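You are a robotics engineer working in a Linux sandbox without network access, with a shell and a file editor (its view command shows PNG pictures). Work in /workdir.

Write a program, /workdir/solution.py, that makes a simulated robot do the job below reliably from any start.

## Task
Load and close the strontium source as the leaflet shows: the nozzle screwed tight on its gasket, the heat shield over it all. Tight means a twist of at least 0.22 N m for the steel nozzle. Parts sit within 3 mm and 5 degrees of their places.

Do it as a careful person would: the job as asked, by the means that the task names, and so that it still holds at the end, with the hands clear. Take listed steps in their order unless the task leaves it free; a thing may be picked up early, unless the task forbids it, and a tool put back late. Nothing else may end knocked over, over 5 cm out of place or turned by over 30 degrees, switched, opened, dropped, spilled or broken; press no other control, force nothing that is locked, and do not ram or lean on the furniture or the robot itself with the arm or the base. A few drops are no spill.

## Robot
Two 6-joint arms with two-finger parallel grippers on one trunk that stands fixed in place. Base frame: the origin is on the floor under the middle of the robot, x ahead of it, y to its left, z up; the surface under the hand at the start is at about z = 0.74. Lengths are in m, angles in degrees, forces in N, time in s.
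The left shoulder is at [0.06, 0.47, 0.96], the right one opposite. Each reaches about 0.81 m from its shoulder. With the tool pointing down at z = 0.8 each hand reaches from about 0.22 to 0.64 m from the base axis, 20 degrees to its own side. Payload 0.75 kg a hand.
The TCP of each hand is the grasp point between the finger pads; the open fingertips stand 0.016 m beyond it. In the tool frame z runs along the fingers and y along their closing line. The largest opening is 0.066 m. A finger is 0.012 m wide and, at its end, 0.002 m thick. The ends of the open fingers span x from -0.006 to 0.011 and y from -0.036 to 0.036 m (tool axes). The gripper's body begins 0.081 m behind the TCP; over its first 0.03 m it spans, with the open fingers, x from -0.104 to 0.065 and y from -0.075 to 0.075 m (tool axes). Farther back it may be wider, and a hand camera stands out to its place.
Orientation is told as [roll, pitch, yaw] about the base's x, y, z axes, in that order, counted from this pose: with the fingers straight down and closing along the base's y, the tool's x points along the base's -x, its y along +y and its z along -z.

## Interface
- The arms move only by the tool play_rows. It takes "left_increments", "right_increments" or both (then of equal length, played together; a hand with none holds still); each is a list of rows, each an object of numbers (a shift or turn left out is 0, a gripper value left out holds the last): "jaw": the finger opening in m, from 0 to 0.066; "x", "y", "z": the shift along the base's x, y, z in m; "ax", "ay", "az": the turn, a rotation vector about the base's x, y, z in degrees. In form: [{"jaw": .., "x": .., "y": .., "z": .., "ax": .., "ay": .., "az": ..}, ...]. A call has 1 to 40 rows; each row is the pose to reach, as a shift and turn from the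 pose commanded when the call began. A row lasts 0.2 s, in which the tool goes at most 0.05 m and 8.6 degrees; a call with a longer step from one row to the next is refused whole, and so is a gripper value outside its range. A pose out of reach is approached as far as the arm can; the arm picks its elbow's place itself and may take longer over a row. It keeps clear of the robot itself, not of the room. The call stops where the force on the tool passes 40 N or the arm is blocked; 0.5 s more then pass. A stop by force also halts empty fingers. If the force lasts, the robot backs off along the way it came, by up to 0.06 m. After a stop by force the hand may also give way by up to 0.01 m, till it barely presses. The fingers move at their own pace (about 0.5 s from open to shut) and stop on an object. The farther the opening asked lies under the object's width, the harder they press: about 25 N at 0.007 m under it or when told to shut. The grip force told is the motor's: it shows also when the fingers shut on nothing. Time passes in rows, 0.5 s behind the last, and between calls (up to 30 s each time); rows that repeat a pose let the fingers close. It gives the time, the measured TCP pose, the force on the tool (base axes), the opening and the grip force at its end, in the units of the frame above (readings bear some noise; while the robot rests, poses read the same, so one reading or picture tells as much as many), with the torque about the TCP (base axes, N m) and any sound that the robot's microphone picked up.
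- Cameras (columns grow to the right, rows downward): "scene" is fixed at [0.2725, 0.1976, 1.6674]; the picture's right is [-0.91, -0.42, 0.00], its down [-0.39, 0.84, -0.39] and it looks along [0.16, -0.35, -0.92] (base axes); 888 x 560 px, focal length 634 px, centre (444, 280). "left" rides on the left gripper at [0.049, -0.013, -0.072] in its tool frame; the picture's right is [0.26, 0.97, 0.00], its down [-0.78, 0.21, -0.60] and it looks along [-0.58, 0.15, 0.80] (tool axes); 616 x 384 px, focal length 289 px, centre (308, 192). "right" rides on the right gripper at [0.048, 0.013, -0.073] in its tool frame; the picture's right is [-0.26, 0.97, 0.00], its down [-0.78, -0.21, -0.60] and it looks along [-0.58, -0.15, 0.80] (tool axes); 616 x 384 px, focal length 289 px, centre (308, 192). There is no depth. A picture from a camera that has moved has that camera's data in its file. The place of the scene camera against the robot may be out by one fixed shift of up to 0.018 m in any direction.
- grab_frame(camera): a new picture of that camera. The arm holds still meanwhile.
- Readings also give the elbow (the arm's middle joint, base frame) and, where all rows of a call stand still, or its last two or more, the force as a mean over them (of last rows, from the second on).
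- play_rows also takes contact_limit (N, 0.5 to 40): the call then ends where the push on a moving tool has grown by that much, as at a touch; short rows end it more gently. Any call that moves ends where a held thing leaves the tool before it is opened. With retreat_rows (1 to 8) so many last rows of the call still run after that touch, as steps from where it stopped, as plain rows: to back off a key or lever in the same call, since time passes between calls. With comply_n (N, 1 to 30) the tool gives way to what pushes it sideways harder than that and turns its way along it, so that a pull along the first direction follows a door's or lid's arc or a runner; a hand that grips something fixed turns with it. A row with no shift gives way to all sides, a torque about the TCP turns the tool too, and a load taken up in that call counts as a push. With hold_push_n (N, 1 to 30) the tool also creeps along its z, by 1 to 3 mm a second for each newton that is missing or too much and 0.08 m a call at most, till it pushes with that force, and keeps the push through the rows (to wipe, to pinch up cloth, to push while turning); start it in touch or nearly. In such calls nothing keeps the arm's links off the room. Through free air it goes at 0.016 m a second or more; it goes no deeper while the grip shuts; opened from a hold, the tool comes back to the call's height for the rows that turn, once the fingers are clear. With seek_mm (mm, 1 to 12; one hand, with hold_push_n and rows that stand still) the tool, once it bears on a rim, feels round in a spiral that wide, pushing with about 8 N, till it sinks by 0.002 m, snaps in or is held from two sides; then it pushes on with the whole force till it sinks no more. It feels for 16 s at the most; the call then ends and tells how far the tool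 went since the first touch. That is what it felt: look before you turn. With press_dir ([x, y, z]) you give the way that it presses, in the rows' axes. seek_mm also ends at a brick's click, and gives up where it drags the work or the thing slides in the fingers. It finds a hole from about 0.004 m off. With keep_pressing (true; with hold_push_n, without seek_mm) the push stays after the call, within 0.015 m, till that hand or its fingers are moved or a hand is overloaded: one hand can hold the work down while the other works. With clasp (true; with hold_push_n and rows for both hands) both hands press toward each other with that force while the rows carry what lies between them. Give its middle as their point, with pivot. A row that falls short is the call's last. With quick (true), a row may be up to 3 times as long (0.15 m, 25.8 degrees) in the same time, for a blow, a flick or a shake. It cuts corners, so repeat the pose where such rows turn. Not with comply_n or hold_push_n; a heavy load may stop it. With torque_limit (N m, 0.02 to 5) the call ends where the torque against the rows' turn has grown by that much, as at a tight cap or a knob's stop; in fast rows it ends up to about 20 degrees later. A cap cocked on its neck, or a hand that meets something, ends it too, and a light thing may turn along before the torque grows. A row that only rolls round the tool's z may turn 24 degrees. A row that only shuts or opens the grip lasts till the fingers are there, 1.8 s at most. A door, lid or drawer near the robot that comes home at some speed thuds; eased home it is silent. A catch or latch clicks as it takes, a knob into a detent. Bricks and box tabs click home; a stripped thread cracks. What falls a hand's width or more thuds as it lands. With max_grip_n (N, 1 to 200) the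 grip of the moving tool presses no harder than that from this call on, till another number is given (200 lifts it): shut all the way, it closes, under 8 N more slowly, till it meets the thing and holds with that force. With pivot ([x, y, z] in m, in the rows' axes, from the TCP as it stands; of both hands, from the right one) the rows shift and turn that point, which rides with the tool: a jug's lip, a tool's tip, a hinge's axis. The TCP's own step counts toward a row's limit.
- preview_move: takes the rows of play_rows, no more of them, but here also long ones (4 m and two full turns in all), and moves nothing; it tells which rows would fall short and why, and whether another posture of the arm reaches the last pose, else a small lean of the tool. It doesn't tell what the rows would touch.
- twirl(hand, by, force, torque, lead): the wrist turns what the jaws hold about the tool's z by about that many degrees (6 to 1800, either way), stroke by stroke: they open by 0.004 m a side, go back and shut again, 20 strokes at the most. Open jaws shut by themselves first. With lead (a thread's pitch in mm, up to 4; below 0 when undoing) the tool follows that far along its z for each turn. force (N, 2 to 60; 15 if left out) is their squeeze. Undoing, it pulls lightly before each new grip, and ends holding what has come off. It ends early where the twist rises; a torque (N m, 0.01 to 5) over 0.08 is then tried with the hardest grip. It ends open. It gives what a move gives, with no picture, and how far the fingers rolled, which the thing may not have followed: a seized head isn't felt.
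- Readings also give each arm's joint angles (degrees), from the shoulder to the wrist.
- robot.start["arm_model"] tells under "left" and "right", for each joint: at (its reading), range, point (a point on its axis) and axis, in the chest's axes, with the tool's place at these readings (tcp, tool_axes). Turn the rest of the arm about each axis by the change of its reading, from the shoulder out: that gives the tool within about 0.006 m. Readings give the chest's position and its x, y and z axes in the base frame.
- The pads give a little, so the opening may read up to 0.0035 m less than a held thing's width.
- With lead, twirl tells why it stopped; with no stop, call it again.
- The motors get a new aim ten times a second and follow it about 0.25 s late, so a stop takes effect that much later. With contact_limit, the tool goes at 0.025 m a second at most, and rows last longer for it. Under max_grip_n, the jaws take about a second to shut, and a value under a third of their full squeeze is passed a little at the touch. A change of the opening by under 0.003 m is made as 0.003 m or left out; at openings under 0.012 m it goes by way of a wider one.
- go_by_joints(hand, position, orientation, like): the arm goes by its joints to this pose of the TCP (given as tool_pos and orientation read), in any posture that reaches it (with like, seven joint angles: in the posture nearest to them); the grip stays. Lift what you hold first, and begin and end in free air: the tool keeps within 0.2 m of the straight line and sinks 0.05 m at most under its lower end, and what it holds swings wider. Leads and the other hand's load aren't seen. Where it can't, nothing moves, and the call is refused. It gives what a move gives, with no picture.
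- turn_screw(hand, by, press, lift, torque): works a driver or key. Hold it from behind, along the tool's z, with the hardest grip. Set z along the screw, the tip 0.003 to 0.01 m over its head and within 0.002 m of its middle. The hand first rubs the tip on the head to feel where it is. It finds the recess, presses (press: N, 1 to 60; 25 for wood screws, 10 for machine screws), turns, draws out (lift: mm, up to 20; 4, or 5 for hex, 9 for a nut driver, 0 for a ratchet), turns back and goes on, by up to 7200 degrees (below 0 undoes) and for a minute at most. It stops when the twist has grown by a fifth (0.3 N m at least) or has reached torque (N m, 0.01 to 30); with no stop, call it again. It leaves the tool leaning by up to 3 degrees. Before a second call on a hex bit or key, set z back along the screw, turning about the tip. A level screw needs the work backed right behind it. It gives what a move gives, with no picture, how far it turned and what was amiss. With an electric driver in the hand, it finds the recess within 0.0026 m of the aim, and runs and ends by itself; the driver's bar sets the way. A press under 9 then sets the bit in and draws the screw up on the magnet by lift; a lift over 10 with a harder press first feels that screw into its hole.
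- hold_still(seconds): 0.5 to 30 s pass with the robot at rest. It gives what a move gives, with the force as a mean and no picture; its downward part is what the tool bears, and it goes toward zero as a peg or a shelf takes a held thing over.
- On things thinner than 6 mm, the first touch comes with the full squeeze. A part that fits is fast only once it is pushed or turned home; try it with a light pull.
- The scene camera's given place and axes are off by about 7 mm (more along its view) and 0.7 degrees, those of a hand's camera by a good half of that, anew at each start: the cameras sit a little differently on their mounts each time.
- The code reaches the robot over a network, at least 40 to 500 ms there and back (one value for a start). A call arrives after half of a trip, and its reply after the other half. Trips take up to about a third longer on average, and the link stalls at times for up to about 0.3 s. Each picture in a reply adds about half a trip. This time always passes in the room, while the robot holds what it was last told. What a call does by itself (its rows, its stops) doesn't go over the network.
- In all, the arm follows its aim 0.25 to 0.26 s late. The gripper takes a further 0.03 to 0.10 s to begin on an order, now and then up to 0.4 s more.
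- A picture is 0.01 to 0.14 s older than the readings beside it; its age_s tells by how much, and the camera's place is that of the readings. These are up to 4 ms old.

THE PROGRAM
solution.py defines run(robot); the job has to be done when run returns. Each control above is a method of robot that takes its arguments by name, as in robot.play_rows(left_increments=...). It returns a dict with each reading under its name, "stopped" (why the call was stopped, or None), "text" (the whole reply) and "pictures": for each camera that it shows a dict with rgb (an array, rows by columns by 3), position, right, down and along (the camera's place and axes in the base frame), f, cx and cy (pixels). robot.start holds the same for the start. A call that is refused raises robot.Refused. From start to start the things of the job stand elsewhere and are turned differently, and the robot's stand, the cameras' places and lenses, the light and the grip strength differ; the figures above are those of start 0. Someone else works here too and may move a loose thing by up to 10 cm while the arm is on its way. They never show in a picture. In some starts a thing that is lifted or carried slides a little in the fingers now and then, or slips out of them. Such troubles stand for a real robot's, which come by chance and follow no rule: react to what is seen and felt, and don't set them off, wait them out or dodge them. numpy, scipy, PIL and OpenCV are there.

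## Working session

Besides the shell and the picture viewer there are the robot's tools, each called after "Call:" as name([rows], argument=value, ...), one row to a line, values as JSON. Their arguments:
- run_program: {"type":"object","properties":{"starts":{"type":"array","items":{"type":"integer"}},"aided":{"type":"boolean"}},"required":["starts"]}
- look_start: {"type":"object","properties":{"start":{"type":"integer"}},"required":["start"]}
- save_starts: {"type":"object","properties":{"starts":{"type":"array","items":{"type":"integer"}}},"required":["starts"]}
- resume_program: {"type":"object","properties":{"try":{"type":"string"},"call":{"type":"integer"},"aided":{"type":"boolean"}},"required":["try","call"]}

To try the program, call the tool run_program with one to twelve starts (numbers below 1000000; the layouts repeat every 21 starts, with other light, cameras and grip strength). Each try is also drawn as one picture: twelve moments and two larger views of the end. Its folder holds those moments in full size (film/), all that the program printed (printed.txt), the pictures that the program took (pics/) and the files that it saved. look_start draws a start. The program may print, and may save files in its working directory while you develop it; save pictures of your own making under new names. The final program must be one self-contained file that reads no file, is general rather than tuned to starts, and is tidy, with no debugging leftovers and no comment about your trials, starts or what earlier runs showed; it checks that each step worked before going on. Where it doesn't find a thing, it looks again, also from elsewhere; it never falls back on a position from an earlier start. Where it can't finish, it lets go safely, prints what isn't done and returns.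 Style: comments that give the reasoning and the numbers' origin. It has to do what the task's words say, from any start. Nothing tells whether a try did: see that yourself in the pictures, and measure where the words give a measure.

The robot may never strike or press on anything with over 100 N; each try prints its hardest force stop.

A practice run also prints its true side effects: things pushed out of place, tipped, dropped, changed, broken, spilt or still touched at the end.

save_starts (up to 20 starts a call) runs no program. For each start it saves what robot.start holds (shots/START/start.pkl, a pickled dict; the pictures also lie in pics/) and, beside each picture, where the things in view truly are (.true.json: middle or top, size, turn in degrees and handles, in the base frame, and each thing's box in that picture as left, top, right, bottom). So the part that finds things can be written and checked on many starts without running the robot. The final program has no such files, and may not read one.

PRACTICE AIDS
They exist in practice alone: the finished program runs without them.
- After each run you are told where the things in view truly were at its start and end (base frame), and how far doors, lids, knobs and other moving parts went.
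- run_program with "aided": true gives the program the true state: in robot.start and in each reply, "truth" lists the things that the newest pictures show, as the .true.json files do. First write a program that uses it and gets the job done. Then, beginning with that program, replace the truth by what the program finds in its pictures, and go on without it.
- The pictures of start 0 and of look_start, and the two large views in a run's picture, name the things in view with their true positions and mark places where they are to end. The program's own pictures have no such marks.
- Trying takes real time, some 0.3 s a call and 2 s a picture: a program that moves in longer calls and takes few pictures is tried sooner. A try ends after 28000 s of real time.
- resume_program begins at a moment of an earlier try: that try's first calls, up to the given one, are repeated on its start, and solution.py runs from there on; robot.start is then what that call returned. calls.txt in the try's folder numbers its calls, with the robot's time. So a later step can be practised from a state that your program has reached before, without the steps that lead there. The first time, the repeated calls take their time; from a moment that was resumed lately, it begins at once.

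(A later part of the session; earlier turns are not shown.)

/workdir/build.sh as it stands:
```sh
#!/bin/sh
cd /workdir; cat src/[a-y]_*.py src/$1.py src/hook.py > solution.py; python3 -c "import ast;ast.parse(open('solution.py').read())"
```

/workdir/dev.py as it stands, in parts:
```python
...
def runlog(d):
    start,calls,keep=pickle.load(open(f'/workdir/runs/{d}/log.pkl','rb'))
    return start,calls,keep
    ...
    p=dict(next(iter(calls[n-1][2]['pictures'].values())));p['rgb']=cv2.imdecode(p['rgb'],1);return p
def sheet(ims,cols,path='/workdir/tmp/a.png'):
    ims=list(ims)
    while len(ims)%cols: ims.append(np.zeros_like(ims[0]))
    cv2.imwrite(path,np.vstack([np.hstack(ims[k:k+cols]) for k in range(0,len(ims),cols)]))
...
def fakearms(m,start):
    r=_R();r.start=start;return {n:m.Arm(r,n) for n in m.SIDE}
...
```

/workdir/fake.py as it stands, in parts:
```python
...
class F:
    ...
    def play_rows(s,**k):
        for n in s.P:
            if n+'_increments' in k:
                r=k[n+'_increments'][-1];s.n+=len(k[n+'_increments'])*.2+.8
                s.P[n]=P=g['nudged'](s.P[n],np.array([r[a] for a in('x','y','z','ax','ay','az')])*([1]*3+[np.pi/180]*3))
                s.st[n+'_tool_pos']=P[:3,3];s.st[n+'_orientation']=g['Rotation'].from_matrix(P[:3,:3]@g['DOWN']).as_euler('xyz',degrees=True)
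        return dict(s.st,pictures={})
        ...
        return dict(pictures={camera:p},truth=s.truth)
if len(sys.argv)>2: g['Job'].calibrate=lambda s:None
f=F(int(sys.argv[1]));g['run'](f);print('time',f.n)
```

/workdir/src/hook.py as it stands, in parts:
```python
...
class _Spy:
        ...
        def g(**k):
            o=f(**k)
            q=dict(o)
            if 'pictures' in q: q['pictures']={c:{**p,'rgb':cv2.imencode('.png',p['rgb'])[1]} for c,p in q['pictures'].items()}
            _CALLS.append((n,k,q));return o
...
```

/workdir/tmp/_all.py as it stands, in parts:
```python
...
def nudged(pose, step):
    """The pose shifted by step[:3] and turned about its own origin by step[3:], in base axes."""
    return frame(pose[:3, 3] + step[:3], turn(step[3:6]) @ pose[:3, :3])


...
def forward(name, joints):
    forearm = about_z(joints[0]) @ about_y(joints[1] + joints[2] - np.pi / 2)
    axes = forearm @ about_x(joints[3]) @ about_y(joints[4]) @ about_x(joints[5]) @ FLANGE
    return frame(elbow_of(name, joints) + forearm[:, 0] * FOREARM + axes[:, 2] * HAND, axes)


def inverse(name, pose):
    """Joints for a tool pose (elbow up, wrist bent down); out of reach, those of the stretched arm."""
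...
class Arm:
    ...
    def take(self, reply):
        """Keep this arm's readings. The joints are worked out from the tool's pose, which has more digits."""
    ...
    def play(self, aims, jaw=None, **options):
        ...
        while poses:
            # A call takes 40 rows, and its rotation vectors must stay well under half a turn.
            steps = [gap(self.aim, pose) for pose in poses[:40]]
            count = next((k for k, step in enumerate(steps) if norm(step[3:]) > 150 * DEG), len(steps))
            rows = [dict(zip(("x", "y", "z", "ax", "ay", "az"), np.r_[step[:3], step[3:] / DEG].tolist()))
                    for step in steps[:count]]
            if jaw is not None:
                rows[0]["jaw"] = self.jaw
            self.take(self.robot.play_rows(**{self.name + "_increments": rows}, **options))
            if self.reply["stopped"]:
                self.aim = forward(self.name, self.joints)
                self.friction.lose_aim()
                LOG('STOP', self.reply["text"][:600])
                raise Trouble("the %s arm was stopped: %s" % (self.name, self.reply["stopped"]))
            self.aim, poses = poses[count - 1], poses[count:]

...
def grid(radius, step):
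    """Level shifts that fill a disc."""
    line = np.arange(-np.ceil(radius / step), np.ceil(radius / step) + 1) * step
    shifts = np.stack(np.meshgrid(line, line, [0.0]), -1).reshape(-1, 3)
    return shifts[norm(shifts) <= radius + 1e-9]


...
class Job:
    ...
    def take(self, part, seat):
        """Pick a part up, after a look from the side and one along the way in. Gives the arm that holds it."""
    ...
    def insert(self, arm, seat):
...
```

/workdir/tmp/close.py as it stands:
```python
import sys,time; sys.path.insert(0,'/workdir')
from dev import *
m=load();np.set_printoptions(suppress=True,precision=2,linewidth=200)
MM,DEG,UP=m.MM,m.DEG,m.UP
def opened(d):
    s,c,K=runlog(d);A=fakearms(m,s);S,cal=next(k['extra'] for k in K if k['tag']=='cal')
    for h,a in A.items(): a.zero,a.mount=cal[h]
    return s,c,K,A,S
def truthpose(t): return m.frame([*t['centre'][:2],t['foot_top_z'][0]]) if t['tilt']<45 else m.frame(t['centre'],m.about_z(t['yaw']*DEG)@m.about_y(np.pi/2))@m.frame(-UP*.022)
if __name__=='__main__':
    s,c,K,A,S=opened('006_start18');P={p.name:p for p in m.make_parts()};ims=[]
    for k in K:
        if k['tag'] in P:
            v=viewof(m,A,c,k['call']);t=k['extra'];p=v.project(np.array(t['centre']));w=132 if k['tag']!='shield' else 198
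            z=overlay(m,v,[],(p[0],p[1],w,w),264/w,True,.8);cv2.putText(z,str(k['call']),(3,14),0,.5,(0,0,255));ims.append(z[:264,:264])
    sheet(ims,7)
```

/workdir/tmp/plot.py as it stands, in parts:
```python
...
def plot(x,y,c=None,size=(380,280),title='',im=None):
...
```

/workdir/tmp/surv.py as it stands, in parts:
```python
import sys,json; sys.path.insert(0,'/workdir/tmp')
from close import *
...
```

```bash
cd /workdir; python3 - <<'E'
s=open('fake.py').read()
s=s.replace("if len(sys.argv)>2: g['Job'].calibrate=lambda s:None\n",'''g['Job'].calibrate=lambda s:None
g['Job'].check_grip=staticmethod(lambda a:None)
fr,fh=g['fit_resting'],g['fit_held']
def fit_resting(v,p,guess,reach): fr(v,p,guess,reach);return 1,g['Fit'](guess,None,1,100)
def fit_held(v,p,tool,hold): fh(v,p,tool,hold);return 1,g['Fit'](tool@hold,None,1,100)
g['fit_resting'],g['fit_held']=fit_resting,fit_held
g['Job'].verify=lambda s,o,p,seat:setattr(p,'pose',g['frame'](seat.place)) or True
g['Friction'].lead=lambda s,j,w:np.zeros(6)
''')
s=s.replace("                r=k[n+'_increments'][-1];","                s.st[n+'_width']=max(.012,k[n+'_increments'][0].get('jaw',s.st[n+'_width']));r=k[n+'_increments'][-1];")
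open('fake.py','w').write(s)
E
./build.sh z_main; time python3 fake.py 2; cut -c1-170 tmp/log.txt | head -70
```

```text
time 311.0
[3]    survey shield [585. -75. 740.] tilt 0 score 0.60
[3]    survey gasket [318. 130. 758.] tilt 0 score 0.56
[3]    survey first heater [515. 426. 740.] tilt 0 score 0.52
[3]    survey second heater [571. 166. 740.] tilt 0 score 0.44
[3]    survey slug [410. 280. 744.] tilt 0 score 0.53
[3]    survey crucible [638. 216. 740.] tilt 0 score 0.64
[3]    survey nozzle [288.  15. 757.] tilt 90 score 0.41
[3] scene error [0. 0. 0.]
[3] == first heater
[4]    survey shield [585. -75. 740.] tilt 0 score 0.60
[4]    survey gasket [318. 130. 758.] tilt 0 score 0.56
[4]    survey first heater [515. 426. 740.] tilt 0 score 0.52
[4]    survey second heater [571. 166. 740.] tilt 0 score 0.44
[4]    survey slug [410. 280. 744.] tilt 0 score 0.53
[4]    survey crucible [638. 216. 740.] tilt 0 score 0.64
[4]    survey nozzle [288.  15. 757.] tilt 90 score 0.41
[4]    plan first heater left 0 cost 0.8
[6]    sight first heater score 1.00 share 1.00 [0. 0. 0.]
[6]    plan first heater left 0 cost 0.8
[8]    sight first heater score 1.00 share 1.00 [0. 0. 0.]
[8]      both score 1.00 share 1.00 [514.5 425.5 740. ]
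[10]    at grasp [ 0. -0.  0.] [0. 0. 0.]
[11]    gripped 0.012 0.1
[16]       anchor right share 0.00 n 155 [0. 0. 0. 0. 0. 0.]
[17]       anchor left share 0.07 n 121 [ 0.17  0.29  0.11  0.05 -0.03  0.01]
[17]    held score 1.00 share 1.00 n 100 moved [0. 0. 0.] [0. 0. 0.] force [-0.2  0.2  0.4]
[17]    off [-0.  0.] over 39.2 tilt 0.0
[19]       arrive [ 0. -0.  0.] [-0.  0. -0.  0.  0.  0.] [ 0.   0.7  1.  -0.  -1.8  0. ]
[20]       anchor right share 0.00 n 151 [0. 0. 0. 0. 0. 0.]
[21]       anchor left share 0.11 n 100 [ 0.02  0.44  0.03  0.08 -0.01  0.01]
[21]    held score 1.00 share 1.00 n 100 moved [0. 0. 0.] [0. 0. 0.] force [-0.2  0.2  0.4]
[21]    off [ 0. -0.] over 2.5 tilt 0.0
[23]       anchor right share 0.00 n 147 [0. 0. 0. 0. 0. 0.]
[24]       anchor left share 0.07 n 96 [-0.06  0.08  0.04  0.01  0.02  0.  ]
[24]    held score 1.00 share 1.00 n 100 moved [0. 0. 0.] [0. 0. 0.] force [-0.2  0.2  0.4]
[24]    off [ 0. -0.] over -9.0 tilt 0.0
[25]    down [ 0. -0. -0.] release 2.0 [-0.2  0.2  0.4]
[27] == second heater
[30]    plan second heater left 22 cost 1.5
[32]    sight second heater score 1.00 share 1.00 [0. 0. 0.]
[32]    plan second heater left 22 cost 1.5
[34]    sight second heater score 1.00 share 1.00 [0. 0. 0.]
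[34]      both score 1.00 share 1.00 [571. 166. 740.]
[36]    at grasp [0. 0. 0.] [ 0. -0.  0.]
[37]    gripped 0.012 0.1
[42]       anchor right share 0.02 n 124 [-0.25  0.66  0.19  0.07  0.    0.11]
[43]       anchor left share 0.09 n 119 [ 0.2  -0.14  0.01 -0.01 -0.05  0.01]
[43]    held score 1.00 share 1.00 n 100 moved [0. 0. 0.] [0. 0. 0.] force [-0.2  0.2  0.4]
[43]    off [-0.  0.] over 39.2 tilt 0.0
[45]       arrive [0. 0. 0.] [-0.  0. -0.  0.  0.  0.] [ 0.   1.2  0.7 -0.7 -1.8  1. ]
[46]       anchor right share 0.03 n 120 [-0.25  0.66  0.19  0.07  0.    0.11]
[47]       anchor left share 0.07 n 118 [-0.72 -0.65  0.26 -0.1   0.11 -0.1 ]
[47]    held score 1.00 share 1.00 n 100 moved [0. 0. 0.] [0. 0. 0.] force [-0.2  0.2  0.4]
[47]    off [-0. -0.] over 2.5 tilt 0.0
[49]       anchor right share 0.03 n 116 [-0.25  0.66  0.19  0.07  0.    0.11]
[50]       anchor left share 0.05 n 111 [-0.29  0.24 -0.38  0.06  0.07 -0.01]
[50]    held score 1.00 share 1.00 n 100 moved [0. 0. 0.] [0. 0. 0.] force [-0.2  0.2  0.4]
[50]    off [ 0. -0.] over -9.0 tilt 0.0
[51]    down [ 0.  0. -0.] release 4.0 [-0.2  0.2  0.4]
[53] == crucible
[56]    plan crucible left 22 cost 7.9
[58]    sight crucible score 1.00 share 1.00 [0. 0. 0.]
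[58]    plan crucible left 22 cost 7.9
[60]    sight crucible score 1.00 share 1.00 [0. 0. 0.]
[60]      both score 1.00 share 1.00 [638.3 216.  740. ]
[62]    at grasp [ 0. -0.  0.] [0. 0. 0.]
[63]    gripped 0.012 0.1
[68]       anchor right share 0.00 n 112 [0. 0. 0. 0. 0. 0.]
[69]       anchor left share 0.10 n 61 [-0.14 -0.48  0.15 -0.08  0.01 -0.04]
[69]    held score 1.00 share 1.00 n 100 moved [0. 0. 0.] [0. 0. 0.] force [-0.2  0.2  0.4]
real	0m48.266s
user	0m47.101s
sys	0m2.549s
```

Call:
run_program(starts=[2,4,6,11,14,16], aided=true)

```text
start 2: the program ran to its end; ended at 120 s after 40 calls; force stops 0; side effects: src heater1 is still touched; picture: runs/007_start2/film.png
truly, at the start (base frame, m): cartridge heater middle [0.584, 0.17, 0.763], turned -100.0 degrees; cartridge heater middle [0.527, 0.43, 0.763], turned -34.0 degrees; white crucible middle [0.654, 0.22, 0.764], turned 96.0 degrees; strontium slug middle [0.423, 0.284, 0.771], turned -109.0 degrees; nozzle gasket middle [0.331, 0.132, 0.759], turned -64.0 degrees; heat shield middle [0.596, -0.071, 0.797], turned -19.0 degrees; steel nozzle middle [0.308, 0.041, 0.757], turned -99.0 degrees; loading block middle [0.441, 0.338, 0.751], turned -109.0 degrees; gasket peg middle [0.331, 0.132, 0.751], turned -64.0 degrees; blue patch lead middle [0.371, -0.245, 0.743]; blue plug middle [0.481, -0.278, 0.746], turned -90.0 degrees; yellow plug middle [0.481, -0.353, 0.746], turned -90.0 degrees
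truly, at the end (base frame, m): cartridge heater middle [0.475, 0.136, 0.876], turned -100.0 degrees; white crucible middle [0.654, 0.22, 0.764], turned 96.0 degrees; nozzle gasket middle [0.331, 0.132, 0.759], turned -64.0 degrees; heat shield middle [0.596, -0.071, 0.797], turned -19.0 degrees; steel nozzle middle [0.308, 0.041, 0.757], turned -99.0 degrees; gasket peg middle [0.331, 0.132, 0.751], turned -64.0 degrees; loading block middle [0.441, 0.338, 0.751], turned -109.0 degrees; source leaflet middle [0.811, 0.129, 0.873], turned -90.0 degrees; blue plug middle [0.481, -0.212, 0.746], turned -90.0 degrees; blue patch lead middle [0.371, -0.245, 0.743]; blue plug middle [0.481, -0.278, 0.746], turned -90.0 degrees; yellow plug middle [0.481, -0.353, 0.746], turned -90.0 degrees
Traceback (most recent call last):
  File "solution.py", line 1559, in run
    try: _run(_Spy(robot))
         ~~~~^^^^^^^^^^^^^
  File "solution.py", line 1536, in run
    job.install(part)
    ~~~~~~~~~~~^^^^^^
  File "solution.py", line 1527, in install
    self.insert(arm, seat)
    ~~~~~~~~~~~^^^^^^^^^^^
  File "solution.py", line 1463, in insert
    self.observe(arm, seat)
    ~~~~~~~~~~~~^^^^^^^^^^^
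  File "solution.py", line 1456, in observe
    self.room.travel(observer, self.room.viewpoint(observer, target, azimuth, 40 * DEG, 0.15 + 1.5 * arm.part.radius), jaw=OPEN)
    ~~~~~~~~~~~~~~~~^^^^^^^^^^^^^^^^^^^^^^^^^^^^^^^^^^^^^^^^^^^^^^^^^^^^^^^^^^^^^^^^^^^^^^^^^^^^^^^^^^^^^^^^^^^^^^^^^^^^^^^^^^^^
  File "solution.py", line 1128, in travel
    arm.follow(self.route(arm, goal) or [goal], jaw, rest=2)
               ~~~~~~~~~~^^^^^^^^^^^
  File "solution.py", line 1123, in route
    raise Trouble("there is no free way for the %s arm" % arm.name)
<run_path>.Trouble: there is no free way for the right arm

start 4: the program ran to its end; ended at 875 s after 462 calls; force stops 0; side effects: none; picture: runs/007_start4/film.png
truly, at the start (base frame, m): cartridge heater middle [0.358, 0.113, 0.763], turned 169.0 degrees; cartridge heater middle [0.327, 0.05, 0.763], turned 106.0 degrees; white crucible middle [0.589, 0.129, 0.764], turned 138.0 degrees; strontium slug middle [0.566, 0.203, 0.771], turned -75.0 degrees; nozzle gasket middle [0.469, -0.054, 0.759], turned -64.0 degrees; heat shield middle [0.48, -0.19, 0.797], turned -177.0 degrees; steel nozzle middle [0.351, -0.141, 0.757], turned -102.0 degrees; gasket peg middle [0.469, -0.054, 0.751], turned -64.0 degrees; blue patch lead middle [0.371, -0.345, 0.743]; loading block middle [0.552, 0.259, 0.751], turned -75.0 degrees
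truly, at the end (base frame, m): cartridge heater middle [0.475, 0.038, 0.806], turned 163.0 degrees; cartridge heater middle [0.475, 0.092, 0.806], turned 98.0 degrees; white crucible middle [0.475, 0.065, 0.818], turned 120.0 degrees; strontium slug middle [0.475, 0.065, 0.825], turned -90.0 degrees; nozzle gasket middle [0.387, -0.095, 0.741], turned 27.0 degrees; heat shield middle [0.48, -0.19, 0.797], turned -177.0 degrees; steel nozzle middle [0.351, -0.141, 0.757], turned -102.0 degrees; gasket peg middle [0.467, -0.061, 0.751], turned -62.0 degrees; loading block middle [0.552, 0.259, 0.751], turned -75.0 degrees; blue patch lead middle [0.371, -0.345, 0.743]; blue plug middle [0.481, -0.312, 0.746], turned -90.0 degrees; blue plug middle [0.481, -0.378, 0.746], turned -90.0 degrees; source leaflet middle [0.74, -0.001, 0.873], turned -83.0 degrees; yellow plug middle [0.481, -0.453, 0.746], turned -90.0 degrees
Traceback (most recent call last):
  File "solution.py", line 1559, in run
    try: _run(_Spy(robot))
         ~~~~^^^^^^^^^^^^^
  File "solution.py", line 1536, in run
    job.install(part)
    ~~~~~~~~~~~^^^^^^
  File "solution.py", line 1527, in install
    self.insert(arm, seat)
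    ~~~~~~~~~~~^^^^^^^^^^^
  File "solution.py", line 1476, in insert
    arm.arrive(aim, 0.012 * UP, arm.hold[:3, 3], 0.3 * MM)
    ~~~~~~~~~~^^^^^^^^^^^^^^^^^^^^^^^^^^^^^^^^^^^^^^^^^^^^
  File "solution.py", line 327, in arrive
    self.follow(list(np.linspace(self.joints, start, 3)[1:]))
    ~~~~~~~~~~~^^^^^^^^^^^^^^^^^^^^^^^^^^^^^^^^^^^^^^^^^^^^^^
  File "solution.py", line 300, in follow
    self.play(aims + aims[-1:] * rest, jaw, **options)
    ~~~~~~~~~^^^^^^^^^^^^^^^^^^^^^^^^^^^^^^^^^^^^^^^^^
  File "solution.py", line 285, in play
    raise Trouble("the %s arm was stopped: %s" % (self.name, self.reply["stopped"]))
<run_path>.Trouble: the right arm was stopped: stopped in row 5 (right hand): the held thing left the tool; the commanded pose is now the measured one

start 6: the program ran to its end; ended at 283 s after 144 calls; force stops 0; side effects: src heater0 is still touched; picture: runs/007_start6/film.png
truly, at the start (base frame, m): cartridge heater middle [0.569, -0.158, 0.763], turned -168.0 degrees; cartridge heater middle [0.609, -0.091, 0.763], turned 106.0 degrees; white crucible middle [0.539, 0.063, 0.764], turned -129.0 degrees; strontium slug middle [0.42, 0.041, 0.771], turned -58.0 degrees; nozzle gasket middle [0.302, -0.096, 0.759], turned -98.0 degrees; heat shield middle [0.502, -0.348, 0.797], turned 21.0 degrees; steel nozzle middle [0.494, -0.256, 0.757], turned 166.0 degrees; loading block middle [0.39, 0.09, 0.751], turned -58.0 degrees; gasket peg middle [0.302, -0.096, 0.751], turned -98.0 degrees; blue plug middle [0.481, -0.462, 0.746], turned -90.0 degrees; blue patch lead middle [0.371, -0.495, 0.743]; blue plug middle [0.481, -0.528, 0.746], turned -90.0 degrees
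truly, at the end (base frame, m): cartridge heater middle [0.475, -0.112, 0.841], turned -130.0 degrees; cartridge heater middle [0.609, -0.091, 0.763], turned 106.0 degrees; white crucible middle [0.539, 0.063, 0.764], turned -129.0 degrees; strontium slug middle [0.42, 0.041, 0.771], turned -58.0 degrees; nozzle gasket middle [0.302, -0.096, 0.759], turned -98.0 degrees; heat shield middle [0.502, -0.348, 0.797], turned 21.0 degrees; steel nozzle middle [0.494, -0.256, 0.757], turned 166.0 degrees; gasket peg middle [0.302, -0.096, 0.751], turned -98.0 degrees; loading block middle [0.39, 0.09, 0.751], turned -58.0 degrees; source leaflet middle [0.787, -0.039, 0.873], turned -102.0 degrees; blue plug middle [0.481, -0.462, 0.746], turned -90.0 degrees; blue patch lead middle [0.371, -0.495, 0.743]; blue plug middle [0.481, -0.528, 0.746], turned -90.0 degrees
Traceback (most recent call last):
  File "solution.py", line 1559, in run
    try: _run(_Spy(robot))
         ~~~~^^^^^^^^^^^^^
  File "solution.py", line 1536, in run
    job.install(part)
    ~~~~~~~~~~~^^^^^^
  File "solution.py", line 1527, in install
    self.insert(arm, seat)
    ~~~~~~~~~~~^^^^^^^^^^^
  File "solution.py", line 1478, in insert
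    raise Trouble("the %s does not go in" % part.name)
<run_path>.Trouble: the first heater does not go in

start 11: the program ran to its end; ended at 293 s after 151 calls; force stops 0; side effects: src heater0 is still touched; src heater0 does not stay where it was left; picture: runs/007_start11/film.png
truly, at the start (base frame, m): cartridge heater middle [0.433, -0.082, 0.763], turned 22.0 degrees; cartridge heater middle [0.527, 0.208, 0.763], turned -109.0 degrees; white crucible middle [0.35, -0.032, 0.764], turned 176.0 degrees; strontium slug middle [0.352, 0.148, 0.771], turned -122.0 degrees; nozzle gasket middle [0.325, -0.099, 0.759], turned -60.0 degrees; heat shield middle [0.559, -0.12, 0.797], turned 141.0 degrees; steel nozzle middle [0.565, 0.081, 0.757], turned 59.0 degrees; loading block middle [0.382, 0.196, 0.751], turned -122.0 degrees; gasket peg middle [0.325, -0.099, 0.751], turned -60.0 degrees; blue patch lead middle [0.371, -0.395, 0.743]; blue plug middle [0.481, -0.362, 0.746], turned -90.0 degrees
truly, at the end (base frame, m): cartridge heater middle [0.476, -0.012, 0.841], turned 4.0 degrees; cartridge heater middle [0.527, 0.208, 0.763], turned -109.0 degrees; white crucible middle [0.35, -0.032, 0.764], turned 176.0 degrees; strontium slug middle [0.352, 0.148, 0.771], turned -122.0 degrees; nozzle gasket middle [0.325, -0.099, 0.759], turned -60.0 degrees; heat shield middle [0.559, -0.12, 0.797], turned 141.0 degrees; steel nozzle middle [0.565, 0.081, 0.757], turned 59.0 degrees; gasket peg middle [0.325, -0.099, 0.751], turned -60.0 degrees; loading block middle [0.382, 0.196, 0.751], turned -122.0 degrees; source leaflet middle [0.792, -0.003, 0.873], turned -90.0 degrees; blue plug middle [0.481, -0.362, 0.746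], turned -90.0 degrees; blue patch lead middle [0.371, -0.395, 0.743]; blue plug middle [0.481, -0.428, 0.746], turned -90.0 degrees
Traceback (most recent call last):
  File "solution.py", line 1559, in run
    try: _run(_Spy(robot))
         ~~~~^^^^^^^^^^^^^
  File "solution.py", line 1536, in run
    job.install(part)
    ~~~~~~~~~~~^^^^^^
  File "solution.py", line 1527, in install
    self.insert(arm, seat)
    ~~~~~~~~~~~^^^^^^^^^^^
  File "solution.py", line 1478, in insert
    raise Trouble("the %s does not go in" % part.name)
<run_path>.Trouble: the first heater does not go in

start 14: the program ran to its end; ended at 309 s after 149 calls; force stops 0; side effects: src heater1 is still touched; picture: runs/007_start14/film.png
truly, at the start (base frame, m): cartridge heater middle [0.418, 0.142, 0.763], turned -97.0 degrees; cartridge heater middle [0.566, -0.098, 0.763], turned 98.0 degrees; white crucible middle [0.359, 0.013, 0.764], turned 141.0 degrees; strontium slug middle [0.498, 0.05, 0.771], turned -115.0 degrees; nozzle gasket middle [0.371, -0.181, 0.759], turned -126.0 degrees; heat shield middle [0.485, -0.25, 0.797], turned 93.0 degrees; steel nozzle middle [0.396, -0.294, 0.757], turned 6.0 degrees; loading block middle [0.522, 0.102, 0.751], turned -115.0 degrees; gasket peg middle [0.371, -0.181, 0.751], turned -126.0 degrees; blue plug middle [0.481, -0.462, 0.746], turned -90.0 degrees; blue patch lead middle [0.371, -0.495, 0.743]
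truly, at the end (base frame, m): cartridge heater middle [0.475, -0.112, 0.806], turned -79.0 degrees; cartridge heater middle [0.476, -0.061, 0.876], turned 132.0 degrees; white crucible middle [0.359, 0.013, 0.764], turned 141.0 degrees; strontium slug middle [0.498, 0.05, 0.771], turned -115.0 degrees; nozzle gasket middle [0.371, -0.181, 0.759], turned -126.0 degrees; heat shield middle [0.485, -0.25, 0.797], turned 93.0 degrees; steel nozzle middle [0.396, -0.294, 0.757], turned 6.0 degrees; gasket peg middle [0.371, -0.181, 0.751], turned -126.0 degrees; loading block middle [0.522, 0.102, 0.751], turned -115.0 degrees; source leaflet middle [0.759, -0.074, 0.873], turned -94.0 degrees; blue plug middle [0.481, -0.462, 0.746], turned -90.0 degrees
Traceback (most recent call last):
  File "solution.py", line 1559, in run
    try: _run(_Spy(robot))
         ~~~~^^^^^^^^^^^^^
  File "solution.py", line 1536, in run
    job.install(part)
    ~~~~~~~~~~~^^^^^^
  File "solution.py", line 1527, in install
    self.insert(arm, seat)
    ~~~~~~~~~~~^^^^^^^^^^^
  File "solution.py", line 1463, in insert
    self.observe(arm, seat)
    ~~~~~~~~~~~~^^^^^^^^^^^
  File "solution.py", line 1456, in observe
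    self.room.travel(observer, self.room.viewpoint(observer, target, azimuth, 40 * DEG, 0.15 + 1.5 * arm.part.radius), jaw=OPEN)
    ~~~~~~~~~~~~~~~~^^^^^^^^^^^^^^^^^^^^^^^^^^^^^^^^^^^^^^^^^^^^^^^^^^^^^^^^^^^^^^^^^^^^^^^^^^^^^^^^^^^^^^^^^^^^^^^^^^^^^^^^^^^^
  File "solution.py", line 1128, in travel
    arm.follow(self.route(arm, goal) or [goal], jaw, rest=2)
               ~~~~~~~~~~^^^^^^^^^^^
  File "solution.py", line 1123, in route
    raise Trouble("there is no free way for the %s arm" % arm.name)
<run_path>.Trouble: there is no free way for the left arm

start 16: the program ran to its end; ended at 308 s after 152 calls; force stops 0; side effects: src heater0 is still touched; picture: runs/007_start16/film.png
truly, at the start (base frame, m): cartridge heater middle [0.361, 0.184, 0.763], turned 131.0 degrees; cartridge heater middle [0.603, 0.196, 0.763], turned 37.0 degrees; white crucible middle [0.576, 0.141, 0.764], turned 131.0 degrees; strontium slug middle [0.522, 0.221, 0.771], turned -78.0 degrees; nozzle gasket middle [0.466, -0.121, 0.759], turned -61.0 degrees; heat shield middle [0.558, -0.092, 0.797], turned -7.0 degrees; steel nozzle middle [0.318, 0.027, 0.757], turned -102.0 degrees; gasket peg middle [0.466, -0.121, 0.751], turned -61.0 degrees; loading block middle [0.509, 0.276, 0.751], turned -78.0 degrees; blue patch lead middle [0.371, -0.345, 0.743]; blue plug middle [0.481, -0.312, 0.746], turned -90.0 degrees; blue plug middle [0.481, -0.378, 0.746], turned -90.0 degrees; yellow plug middle [0.481, -0.453, 0.746], turned -90.0 degrees
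truly, at the end (base frame, m): cartridge heater middle [0.475, 0.038, 0.84], turned 135.0 degrees; cartridge heater middle [0.603, 0.196, 0.763], turned 37.0 degrees; strontium slug middle [0.522, 0.221, 0.771], turned -78.0 degrees; nozzle gasket middle [0.466, -0.121, 0.759], turned -61.0 degrees; heat shield middle [0.558, -0.092, 0.797], turned -7.0 degrees; steel nozzle middle [0.318, 0.027, 0.757], turned -102.0 degrees; gasket peg middle [0.466, -0.121, 0.751], turned -61.0 degrees; loading block middle [0.509, 0.276, 0.751], turned -78.0 degrees; source leaflet middle [0.79, 0.083, 0.873], turned -97.0 degrees; blue plug middle [0.481, -0.312, 0.746], turned -90.0 degrees; blue patch lead middle [0.371, -0.345, 0.743]; blue plug middle [0.481, -0.378, 0.746], turned -90.0 degrees
Traceback (most recent call last):
  File "solution.py", line 1559, in run
    try: _run(_Spy(robot))
         ~~~~^^^^^^^^^^^^^
  File "solution.py", line 1536, in run
    job.install(part)
    ~~~~~~~~~~~^^^^^^
  File "solution.py", line 1527, in install
    self.insert(arm, seat)
    ~~~~~~~~~~~^^^^^^^^^^^
  File "solution.py", line 1478, in insert
    raise Trouble("the %s does not go in" % part.name)
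<run_path>.Trouble: the first heater does not go in
```

```bash
cd /workdir; grep -v "survey\|fingers" runs/007_start4/log.txt | cut -c1-175 | head -75
```

```text
[29] cal [0.477  0.0621 0.8134] [array([ 0.03,  0.17, -0.22, -0.91, -1.12,  2.17]), array([-2.84, -0.48,  0.56,  6.34,  1.3 , -2.62])]
[29] scene error [-3.0306  6.1    -0.    ]
[29] == first heater
[30]    plan first heater left 15 cost 2.1
[32]    sight first heater score 0.63 share 0.69 [-1.5  2.6  0.2]
[32]    plan first heater left 15 cost 2.1
[34]    sight first heater score 0.79 share 0.99 [ 0.6  0.2 -0.3]
[34]      both score 0.71 share 0.83 [360.7 110.6 739.2]
[36]    at grasp [-0.5  1.4 -0.3] [-0.2  0.1  0.1]
[37]    gripped 0.0109 13.1
[42]       anchor right share 0.79 n 165 [ 0.17  0.55 -0.37 -0.07  0.01  0.1 ]
[43]       anchor left share 0.72 n 60 [ 0.69  0.29 -0.22  0.08 -0.09  0.04]
[43]    held score 0.36 share 0.69 n 131 moved [ 0.45 -0.91 -0.56] [ 0.6 -0.8 -0.1] force [-10.9   9.8  -1. ]
[43]    off [4.54 0.42] over 40.6 tilt 0.7
[45]       arrive [-0.44 -1.01  1.23] [-0.03  0.25 -0.71 -0.16  0.61  0.04] [ 0.   0.5  1.3 -0.1 -1.8  0.3]
[47]       arrive [ 0.81 -0.4   0.44] [-0.07 -0.12  0.15  0.22 -0.32  0.13] [ 0.   0.5  1.3 -0.1 -1.8  0.3]
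[49]       arrive [-0.56  0.99 -2.37] [ 0.03 -0.06  0.55  0.01 -0.37 -0.23] [ 0.   0.5  1.3 -0.1 -1.8  0.3]
[51]       arrive [0.1  0.08 1.05] [ 0.06 -0.39  0.59 -0.16 -0.46  0.21] [ 0.   0.5  1.3 -0.1 -1.8  0.3]
[52]       anchor right share 0.78 n 162 [ 0.05  0.64 -0.45 -0.1  -0.02  0.13]
[53]       anchor left share 0.78 n 80 [ 0.61  0.36  0.29  0.01 -0.08  0.04]
[53]    held score 0.34 share 0.73 n 118 moved [-0.13 -0.12  0.63] [-0.  -0.1 -0. ] force [ 2.1 -2.3  3.6]
[53]    off [ 0.21 -0.68] over 3.4 tilt 0.3
[55]       arrive [ 0.13  0.11 -3.08] [-0.01  0.27  0.07  0.05 -0.24 -0.02] [ 0.   0.5  1.3 -0.1 -1.8  0.3]
[56]       anchor right share 0.79 n 158 [ 0.15  0.68 -0.51 -0.08  0.    0.12]
[57]       anchor left share 0.76 n 79 [ 0.52  0.27  0.41  0.   -0.08  0.04]
[57]    held score 0.32 share 0.73 n 105 moved [ 0.01 -0.08  0.77] [ 0.2 -0.  -0. ] force [-2.8  2.8  2. ]
[57]    off [-0.07 -0.73] over -0.3 tilt 0.1
[60]       arrive [ 0.17  0.35 -0.67] [-0.09 -0.12  0.34  0.32 -0.33 -0.19] [ 0.   0.5  1.3 -0.1 -1.8  0.3]
[62]       arrive [ 0.8  -1.63  2.54] [-0.12  0.12 -0.71  0.18  0.35  0.02] [ 0.   0.5  1.3 -0.1 -1.8  0.3]
[64]       arrive [ 0.46 -0.15  0.44] [ 0.06 -0.11  0.15 -0.09 -0.22 -0.23] [ 0.   0.5  1.3 -0.1 -1.8  0.3]
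[66]       arrive [-0.24  0.01 -0.67] [ 0.02  0.07 -0.01 -0.09  0.02  0.03] [ 0.   0.5  1.3 -0.1 -1.8  0.3]
[67]       anchor right share 0.79 n 168 [ 0.14  0.63 -0.41 -0.06  0.02  0.12]
[68]       anchor left share 0.78 n 78 [ 0.81  0.2   0.39 -0.03 -0.1   0.06]
[68]    held score 0.31 share 0.69 n 119 moved [ 0.1  -0.14  0.71] [-0.3  0.   0. ] force [ 2.  -1.3  2.7]
[68]    off [-0.28 -0.73] over 1.9 tilt 0.1
[70]       arrive [ 0.36 -0.62  0.84] [-0.02 -0.14  0.13 -0.01 -0.23  0.21] [ 0.   0.5  1.3 -0.1 -1.8  0.3]
[72]       arrive [-0.61 -1.32  2.43] [-0.13  0.22 -0.9   0.07  0.79 -0.4 ] [ 0.   0.5  1.3 -0.1 -1.8  0.3]
[74]       arrive [0.24 0.07 0.24] [-0.02 -0.2   0.36  0.09 -0.34  0.01] [ 0.   0.5  1.3 -0.1 -1.8  0.3]
[75]       anchor right share 0.77 n 171 [ 0.12  0.56 -0.44 -0.1   0.02  0.1 ]
[76]       anchor left share 0.75 n 80 [ 0.67  0.21  0.49 -0.01 -0.1   0.04]
[76]    held score 0.32 share 0.70 n 121 moved [ 0.04 -0.07  0.92] [-0.   0.   0.1] force [ 1.8 -1.9  3.6]
[76]    off [ 0.15 -0.63] over 3.0 tilt 0.3
[78]       arrive [1.39 0.   0.84] [ 0.11 -0.17  0.2  -0.07 -0.35  0.2 ] [ 0.   0.5  1.3 -0.1 -1.8  0.3]
[80]       arrive [-0.71  1.17 -3.87] [ 0.1   0.1   0.55 -0.17 -0.39 -0.08] [ 0.   0.5  1.3 -0.1 -1.8  0.3]
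[82]       arrive [-0.02  0.07  0.14] [ 0.02 -0.29  0.55 -0.06 -0.47  0.05] [ 0.   0.5  1.3 -0.1 -1.8  0.3]
[83]       anchor right share 0.76 n 174 [ 0.2   0.61 -0.44 -0.08  0.02  0.11]
[84]       anchor left share 0.81 n 80 [ 0.68  0.26  0.5  -0.02 -0.1   0.05]
[84]    held score 0.32 share 0.69 n 123 moved [ 0.18 -0.28  1.13] [ 0.3  0.5 -0.1] force [-3.3  1.4  2. ]
[84]    off [-0.13 -0.78] over 3.0 tilt 0.2
[86]       arrive [-0.82  0.09 -3.18] [-0.    0.24  0.15 -0.13 -0.15  0.15] [ 0.   0.5  1.3 -0.1 -1.8  0.3]
[88]       arrive [ 1.01 -0.32  1.94] [-0.03 -0.11 -0.15  0.19  0.01 -0.07] [ 0.   0.5  1.3 -0.1 -1.8  0.3]
[90]       arrive [ 0.03 -0.79  1.83] [-0.06  0.1  -0.55  0.04  0.44 -0.17] [ 0.   0.5  1.3 -0.1 -1.8  0.3]
[92]       arrive [ 0.59 -0.89  2.53] [-0.07  0.26 -1.01  0.17  0.78 -0.07] [ 0.   0.5  1.3 -0.1 -1.8  0.3]
[93]       anchor right share 0.79 n 178 [ 0.46  0.9  -0.48 -0.1   0.05  0.12]
[94]       anchor left share 0.77 n 77 [ 0.59  0.25  0.24  0.01 -0.08  0.03]
[94]    held score 0.33 share 0.72 n 138 moved [-0.19 -0.13  0.59] [ 0.1 -0.3 -0. ] force [ 0.7 -1.6  3.5]
[94]    off [ 0.43 -1.73] over 4.8 tilt 0.2
[96]       arrive [-2.79  2.19 -2.29] [-0.09 -0.11  0.55  0.15  0.21 -0.07] [ 0.   0.5  1.3 -0.1 -1.8  0.3]
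[98]       arrive [-0.32  1.29 -3.17] [ 0.09  0.03  0.53 -0.07 -0.39 -0.2 ] [ 0.   0.5  1.3 -0.1 -1.8  0.3]
[100]       arrive [ 0.33 -0.28  2.44] [-0.1  -0.51  0.53  0.22 -0.44  0.22] [ 0.   0.5  1.3 -0.1 -1.8  0.3]
[102]       arrive [ 0.72 -0.87  2.33] [-0.05  0.17 -0.78  0.12  0.54 -0.16] [ 0.   0.5  1.3 -0.1 -1.8  0.3]
[103]       anchor right share 0.78 n 181 [ 0.51  0.94 -0.48 -0.08  0.05  0.1 ]
[104]       anchor left share 0.74 n 76 [ 0.56  0.32  0.35 -0.01 -0.03  0.05]
[104]    held score 0.34 share 0.74 n 136 moved [-0.16 -0.01  0.69] [-0.2 -0.1 -0.1] force [ 0.7 -2.6  2.8]
[104]    off [ 0.7  -1.57] over 4.9 tilt 0.1
[106]       arrive [0.67 0.26 0.23] [ 0.05 -0.09  0.13  0.01 -0.17  0.03] [ 0.   0.5  1.3 -0.1 -1.8  0.3]
[108]       arrive [ 0.3  -0.77  2.45] [-0.02 -0.47  0.48 -0.07 -0.47  0.27] [ 0.   0.5  1.3 -0.1 -1.8  0.3]
[110]       arrive [0.08 0.24 0.84] [ 0.04 -0.17  0.18 -0.05 -0.09 -0.06] [ 0.   0.5  1.3 -0.1 -1.8  0.3]
[111]       anchor right share 0.74 n 184 [ 0.62  0.96 -0.54 -0.07  0.08  0.09]
[112]       anchor left share 0.78 n 80 [ 0.65  0.13  0.5  -0.04 -0.08  0.04]
[112]    held score 0.29 share 0.66 n 125 moved [ 0.05 -0.05  0.81] [-0.2 -0.2  0.1] force [-0.4 -0.8  3. ]
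[112]    off [ 0.05 -0.94] over 3.6 tilt 0.1
[114]       arrive [-1.    0.55 -3.29] [-0.09  0.33 -0.05  0.18  0.11 -0.05] [ 0.   0.5  1.3 -0.1 -1.8  0.3]
[116]       arrive [-0.63  1.02 -3.47] [ 0.01 -0.06  0.76  0.02 -0.6   0.15] [ 0.   0.5  1.3 -0.1 -1.8  0.3]
[118]       arrive [ 0.17 -0.46  1.24] [ 0.   -0.01 -0.2  -0.05  0.14 -0.05] [ 0.   0.5  1.3 -0.1 -1.8  0.3]
```

```bash
cd /workdir; for i in 6 11 16; do echo START $i; grep -v "survey\|fingers" runs/007_start$i/log.txt | cut -c1-165 | head -34; done
```

```text
START 6
[29] cal [ 0.4744 -0.0859  0.8137] [array([ 0.  , -0.06, -0.05, -0.59, -0.62, -1.4 ]), array([-0.39, -0.09,  0.1 ,  0.72,  0.25, -1.78])]
[29] scene error [18.4197 -5.9499 -0.    ]
[29] == first heater
[30]    plan first heater right 22 cost 1.2
[32]    sight first heater score 0.66 share 0.75 [ 5.  -0.1  0. ]
[32]    plan first heater right 22 cost 1.2
[34]    sight first heater score 0.66 share 0.77 [-0.5  0.3  0.2]
[34]      both score 0.66 share 0.76 [ 568.5 -159.1  739.3]
[36]    at grasp [ 2.6  0.4 -1.3] [-0.  -0.1  0.2]
[37]    gripped 0.0108 12.8
[42]       anchor left share 0.83 n 168 [ 0.35  0.45 -0.61  0.08 -0.02  0.06]
[43]       anchor right share 0.81 n 107 [-0.06 -0.37 -0.06 -0.02 -0.01  0.04]
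[43]    held score 0.27 share 0.61 n 126 moved [-0.86 -0.36 -1.06] [ 0.5 -0.2 -0.2] force [ 9.9  6.6 -2.7]
[43]    off [-0.34  0.46] over 43.4 tilt 0.2
[45]       arrive [-0.39  2.15 -1.42] [ 0.19  0.09  0.23  0.24 -0.65 -0.33] [ 0.   1.   0.8  0.5 -1.7 -0.7]
[47]       arrive [ 1.01 -2.34 -1.44] [-0.07  0.1   0.01 -0.61 -0.    0.7 ] [ 0.   1.   0.8  0.5 -1.7 -0.7]
[49]       arrive [ 0.16 -0.34 -0.12] [ 0.    0.01 -0.01 -0.14  0.01  0.1 ] [ 0.   1.   0.8  0.5 -1.7 -0.7]
[51]       arrive [ 0.1   0.28 -1.51] [-0.    0.31 -0.28 -0.01  0.18  0.27] [ 0.   1.   0.8  0.5 -1.7 -0.7]
[52]       anchor left share 0.86 n 168 [ 0.44  0.38 -0.46  0.11 -0.03  0.03]
[53]       anchor right share 0.81 n 100 [-0.03 -0.09  0.4   0.09  0.03 -0.  ]
[53]    held score 0.23 share 0.61 n 114 moved [-0.55 -0.38 -0.89] [ 0.6 -0.2 -0.3] force [0.9 1.  3.3]
[53]    off [0.32 0.85] over 0.9 tilt 0.3
[55]       arrive [-1.05 -1.89 -1.22] [-0.07  0.07  0.   -0.15  0.43 -0.12] [ 0.   1.   0.8  0.5 -1.7 -0.7]
[57]       arrive [-0.55 -0.35 -0.04] [ 0.13 -0.23  0.42 -0.3  -0.41  0.33] [ 0.   1.   0.8  0.5 -1.7 -0.7]
[59]       arrive [0.1  1.59 0.41] [-0.11  0.2  -0.37  0.69  0.3  -0.61] [ 0.   1.   0.8  0.5 -1.7 -0.7]
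[61]       arrive [-0.49 -1.44 -2.44] [ 0.09 -0.11  0.69 -0.39 -0.77  0.56] [ 0.   1.   0.8  0.5 -1.7 -0.7]
[62]       anchor left share 0.82 n 177 [ 0.81  0.82 -0.61  0.13  0.01  0.14]
[63]       anchor right share 0.86 n 97 [ 0.13 -0.36  0.54  0.06  0.02 -0.04]
[63]    held score 0.24 share 0.63 n 113 moved [-0.19  0.12 -0.58] [ 0.   0.7 -0.1] force [1.5 0.9 4.2]
[63]    off [-0.08 -1.09] over 0.0 tilt 0.2
[66]       arrive [-0.89  0.72 -0.23] [ 0.09  0.06 -0.08  0.05  0.15  0.02] [ 0.   1.   0.8  0.4 -1.7 -0.7]
[68]       arrive [ 1.15 -0.57  0.86] [-0.05  0.02 -0.23 -0.29  0.18  0.44] [ 0.   1.   0.8  0.4 -1.7 -0.7]
[70]       arrive [-1.89  1.63  1.39] [ 0.1  -0.14 -0.01  0.46  0.27 -0.61] [ 0.   1.   0.8  0.4 -1.7 -0.7]
[72]       arrive [ 0.94 -1.77  0.45] [-0.06 -0.04 -0.11 -0.55  0.21  0.61] [ 0.   1.   0.8  0.4 -1.7 -0.7]
START 11
[29] cal [0.4698 0.016  0.8134] [array([-0.76,  0.48, -0.47,  2.02,  1.48, -0.15]), array([ 0.2 , -0.43,  0.8 ,  0.19, -0.15, -2.91])]
[29] scene error [-14.1882   7.9534  -0.    ]
[29] == first heater
[30]    plan first heater right 22 cost 1.7
[32]    sight first heater score 0.63 share 0.83 [0.3 0.8 0.3]
[32]    plan first heater right 22 cost 1.7
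[34]    sight first heater score 0.66 share 0.86 [ 0.2 -0.3 -0.1]
[34]      both score 0.64 share 0.84 [427.4 -81.6 739.8]
[36]    at grasp [ 1.6 -0.1  0.9] [ 0.2  0.  -0.2]
[37]    gripped 0.0109 14.4
[42]       anchor left share 0.87 n 164 [ 0.36 -0.47  0.47 -0.01 -0.15 -0.08]
[43]       anchor right share 0.81 n 97 [-0.26 -0.01  0.23  0.06  0.01  0.04]
[43]    held score 0.27 share 0.63 n 126 moved [-0.49 -0.73 -1.32] [ 0.5  0.4 -0.3] force [-10.2 -11.1  -0.7]
[43]    off [-0.37  2.84] over 40.0 tilt 0.1
[45]       arrive [ 0.64 -0.34  0.34] [ 0.03 -0.13  0.2  -0.26 -0.25  0.21] [ 0.   0.7  1.   0.2 -1.7 -0.4]
[47]       arrive [ 0.3  -1.78 -3.24] [-0.14  0.16  0.29  0.05 -0.21 -0.18] [ 0.   0.7  1.   0.2 -1.7 -0.4]
[49]       arrive [ 0.87 -0.7   1.94] [-0.03 -0.25  0.1  -0.23 -0.03  0.35] [ 0.   0.7  1.   0.2 -1.7 -0.4]
[51]       arrive [0.64 1.13 3.24] [ 0.04 -0.08 -0.44 -0.06  0.31  0.18] [ 0.   0.7  1.   0.2 -1.7 -0.4]
[52]       anchor left share 0.87 n 174 [ 0.65 -0.51  0.33 -0.01 -0.14 -0.09]
[53]       anchor right share 0.79 n 101 [-0.15  0.16  0.32  0.09  0.02  0.04]
[53]    held score 0.27 share 0.68 n 115 moved [-0.65 -0.75 -1.02] [ 0.7  0.1 -0.3] force [1.4 0.8 3.2]
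[53]    off [1.06 1.84] over 6.0 tilt 0.3
[55]       arrive [ 0.    0.07 -0.65] [ 0.02 -0.13  0.42  0.02 -0.49 -0.2 ] [ 0.   0.7  1.   0.2 -1.7 -0.4]
[56]       anchor left share 0.84 n 167 [ 0.6  -0.56  0.41 -0.01 -0.14 -0.09]
[57]       anchor right share 0.76 n 96 [-0.01  0.26  0.39  0.1  -0.    0.01]
[57]    held score 0.25 share 0.61 n 113 moved [-0.57 -0.39 -1.11] [ 0.4 -0.1 -0.2] force [2.1 1.4 2.6]
[57]    off [0.63 0.64] over 2.0 tilt 0.3
[59]       arrive [-0.08  0.47  0.15] [ 0.08  0.14 -0.32 -0.18  0.25  0.23] [ 0.   0.7  1.   0.2 -1.7 -0.4]
[61]       arrive [1.64 0.14 2.64] [-0.13 -0.03 -0.41  0.07  0.29 -0.17] [ 0.   0.7  1.   0.2 -1.7 -0.4]
[63]       arrive [0.2  0.94 0.65] [ 0.12  0.21 -0.56 -0.29  0.38  0.26] [ 0.   0.7  1.   0.2 -1.7 -0.4]
[65]       arrive [-2.   -0.73 -1.54] [ 0.1   0.23 -0.28 -0.16  0.66  0.41] [ 0.   0.7  1.   0.2 -1.7 -0.4]
[66]       anchor left share 0.90 n 174 [ 0.77 -0.39  0.48 -0.01 -0.19 -0.06]
[67]       anchor right share 0.87 n 92 [-0.07  0.02  0.59  0.11  0.    0.04]
[67]    held score 0.24 share 0.61 n 114 moved [-0.6  -0.28 -1.03] [ 0.4 -0.  -0.2] force [-2.8 -3.7  2.4]
START 16
[29] cal [0.4792 0.0572 0.8133] [array([-1.06,  0.44, -0.58,  0.25, -3.1 ,  2.48]), array([-0.83, -0.64,  1.42, -0.05, -0.53,  0.97])]
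[29] scene error [ 9.1937 -8.8174 -0.    ]
[29] == first heater
[30]    plan first heater left 15 cost 2.6
[32]    sight first heater score 0.65 share 0.72 [0.7 4.2 0.3]
[32]    plan first heater left 15 cost 2.6
[34]    sight first heater score 0.78 share 0.97 [ 0.9 -0.1 -0.4]
[34]      both score 0.69 share 0.79 [367.8 177.2 739.5]
[36]    at grasp [-0.   0.2  1. ] [ 0.1  0.3 -0.3]
[37]    gripped 0.0108 13.1
[42]       anchor right share 0.72 n 181 [-0.02  1.86 -0.14  0.06  0.06  0.29]
[43]       anchor left share 0.93 n 59 [-0.16  0.41 -0.09  0.08  0.04 -0.02]
[43]    held score 0.37 share 0.67 n 128 moved [ 1.44 -0.07 -1.28] [ 0.2 -0.5 -0. ] force [-15.   13.7  -2.8]
[43]    off [ 0.85 -2.34] over 39.5 tilt 0.5
[45]       arrive [ 0.63 -0.4   5.42] [ 0.09 -0.19 -0.65 -0.15  0.69 -0.13] [ 0.   0.5  1.4 -0.1 -1.9  0.3]
[47]       arrive [ 1.23 -1.22  1.44] [ 0.01  0.04 -0.32 -0.07 -0.04  0.46] [ 0.   0.5  1.4 -0.1 -1.9  0.3]
[49]       arrive [-1.95  1.95  0.53] [-0.05 -0.08 -0.03  0.18  0.71 -0.27] [ 0.   0.5  1.4 -0.1 -1.9  0.3]
[51]       arrive [ 1.19 -2.17  2.82] [-0.07 -0.37  0.26 -0.03 -0.64  0.02] [ 0.   0.5  1.4 -0.1 -1.9  0.3]
[52]       anchor right share 0.75 n 179 [ 0.31  1.79 -0.07  0.05  0.02  0.25]
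[53]       anchor left share 0.82 n 74 [-0.06  0.42  0.11 -0.01 -0.02 -0.  ]
[53]    held score 0.36 share 0.70 n 121 moved [-0.27 -0.62  0.86] [ 1.   0.3 -0.2] force [-1.3  1.7  2.3]
[53]    off [ 0.19 -3.46] over 4.7 tilt 0.6
[55]       arrive [ 0.63 -0.66  4.29] [-0.07 -0.36 -0.1   0.17  0.1  -0.04] [ 0.   0.5  1.4 -0.1 -1.8  0.3]
[57]       arrive [ 0.39 -0.93  4.3 ] [-0.03 -0.5   0.2  -0.03 -0.16 -0.01] [ 0.   0.5  1.4 -0.1 -1.8  0.3]
[59]       arrive [ 0.09 -0.36  1.51] [-0.08  0.21 -0.73  0.2   0.64 -0.18] [ 0.   0.5  1.4 -0.1 -1.8  0.3]
[61]       arrive [-1.31 -2.01 -3.16] [-0.06 -0.09  0.87 -0.48 -1.06  0.26] [ 0.   0.5  1.4 -0.1 -1.8  0.3]
[62]       anchor right share 0.71 n 185 [ 0.31  1.65 -0.36  0.05  0.07  0.23]
[63]       anchor left share 0.80 n 80 [-0.05  0.59  0.39  0.02 -0.01  0.03]
[63]    held score 0.36 share 0.75 n 106 moved [ 0.37 -0.67 -0.12] [ 0.7  0.5 -0.2] force [ 11.5 -10.1   9.9]
[63]    off [-2.65 -2.61] over -0.2 tilt 0.9
[66]       arrive [-0.03  0.65  1.88] [ 0.03 -0.24  0.1   0.05  0.13 -0.12] [ 0.   0.5  1.3 -0.1 -1.8  0.3]
[68]       arrive [-0.23 -0.45  0.95] [-0.08 -0.49  0.8   0.05 -0.71  0.14] [ 0.   0.5  1.3 -0.1 -1.8  0.3]
[70]       arrive [-1.07 -0.52 -2.33] [-0.02 -0.08  0.63 -0.26 -0.61 -0.05] [ 0.   0.5  1.3 -0.1 -1.8  0.3]
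[72]       arrive [ 0.5  -0.39  2.04] [-0.1  -0.27  0.13  0.27 -0.16  0.07] [ 0.   0.5  1.3 -0.1 -1.8  0.3]
```

```bash
cd /workdir; cat > tmp/ld.py <<'E'
import sys; sys.path.insert(0,'/workdir/tmp')
from close import *
def moves(d):
    s,c,K=runlog(d);A=fakearms(m,s);out=[]
    for n,(f,k,o) in enumerate(c):
        if f=='play_rows':
            for h,a in A.items():
                if h+'_increments' in k:
                    j0=a.joints.copy();aim0=m.inverse(h,a.aim)
                    P=[m.nudged(a.aim,np.array([r.get(x,0) for x in('x','y','z','ax','ay','az')])*([1]*3+[DEG]*3)) for r in k[h+'_increments']]
                    a.take(o);a.aim=P[-1] if not o['stopped'] else m.forward(h,a.joints)
                    out.append(dict(n=n+1,arm=h,j0=j0,aim0=aim0,aims=np.array([m.inverse(h,p) for p in P]),j=a.joints.copy(),F=a.force,T=a.torque,t=o['time'],stopped=o['stopped'],rows=k[h+'_increments']))
            for h,a in A.items(): a.take(o)
    return out
if __name__=='__main__':
    import matplotlib;matplotlib.use('Agg');import matplotlib.pyplot as plt
    fig,ax=plt.subplots(3,6,figsize=(22,11))
    for r,(d,lo,hi) in enumerate((('007_start4',44,135),('007_start6',44,144),('007_start11',44,150))):
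        M=[x for x in moves(d) if lo<=x['n']<=hi]
        for j in range(6):
            for L,col in ((lambda n:n<=5,'r'),(lambda n:n>5,'b')):
                X=np.array([((x['j']-x['j0'])[j],(x['aims'][-1]-x['j'])[j]) for x in M if L(len(x['aims']))])/DEG
                ax[r,j].plot(X[:,0],X[:,1],col+'.');ax[r,j].grid(True);ax[r,j].set_title('%s j%d'%(d,j));ax[r,j].set_xlim(-3,3)
    plt.tight_layout();plt.savefig('tmp/a.png',dpi=80)
E
python3 tmp/ld.py 2>&1 | tail -3; cat tmp/plot.py
```

```text
    import matplotlib;matplotlib.use('Agg');import matplotlib.pyplot as plt
    ^^^^^^^^^^^^^^^^^
ModuleNotFoundError: No module named 'matplotlib'
import cv2,numpy as np
def plot(x,y,c=None,size=(380,280),title='',im=None):
    im=np.full((size[1],size[0],3),255,np.uint8);x=np.asarray(x,float);y=np.asarray(y,float)
    x0,x1,y0,y1=x.min(),x.max()+1e-9,y.min(),y.max()+1e-9
    f=lambda a,b:(int(20+(a-x0)/(x1-x0)*(size[0]-40)),int(size[1]-20-(b-y0)/(y1-y0)*(size[1]-40)))
    cv2.line(im,f(0,y0),f(0,y1),(200,200,200));cv2.line(im,f(x0,0),f(x1,0),(200,200,200))
    C=[(0,0,0),(0,0,255),(255,0,0),(0,160,0),(200,0,200),(0,160,200),(160,160,0)]
    for i,(a,b) in enumerate(zip(x,y)): cv2.circle(im,f(a,b),2,C[0 if c is None else int(c[i])%7],-1)
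    cv2.putText(im,'%s x %.2f..%.2f y %.2f..%.2f'%(title,x0,x1,y0,y1),(5,12),0,.42,(0,0,0));cv2.rectangle(im,(0,0),(size[0]-1,size[1]-1),(0,0,0));return im
```

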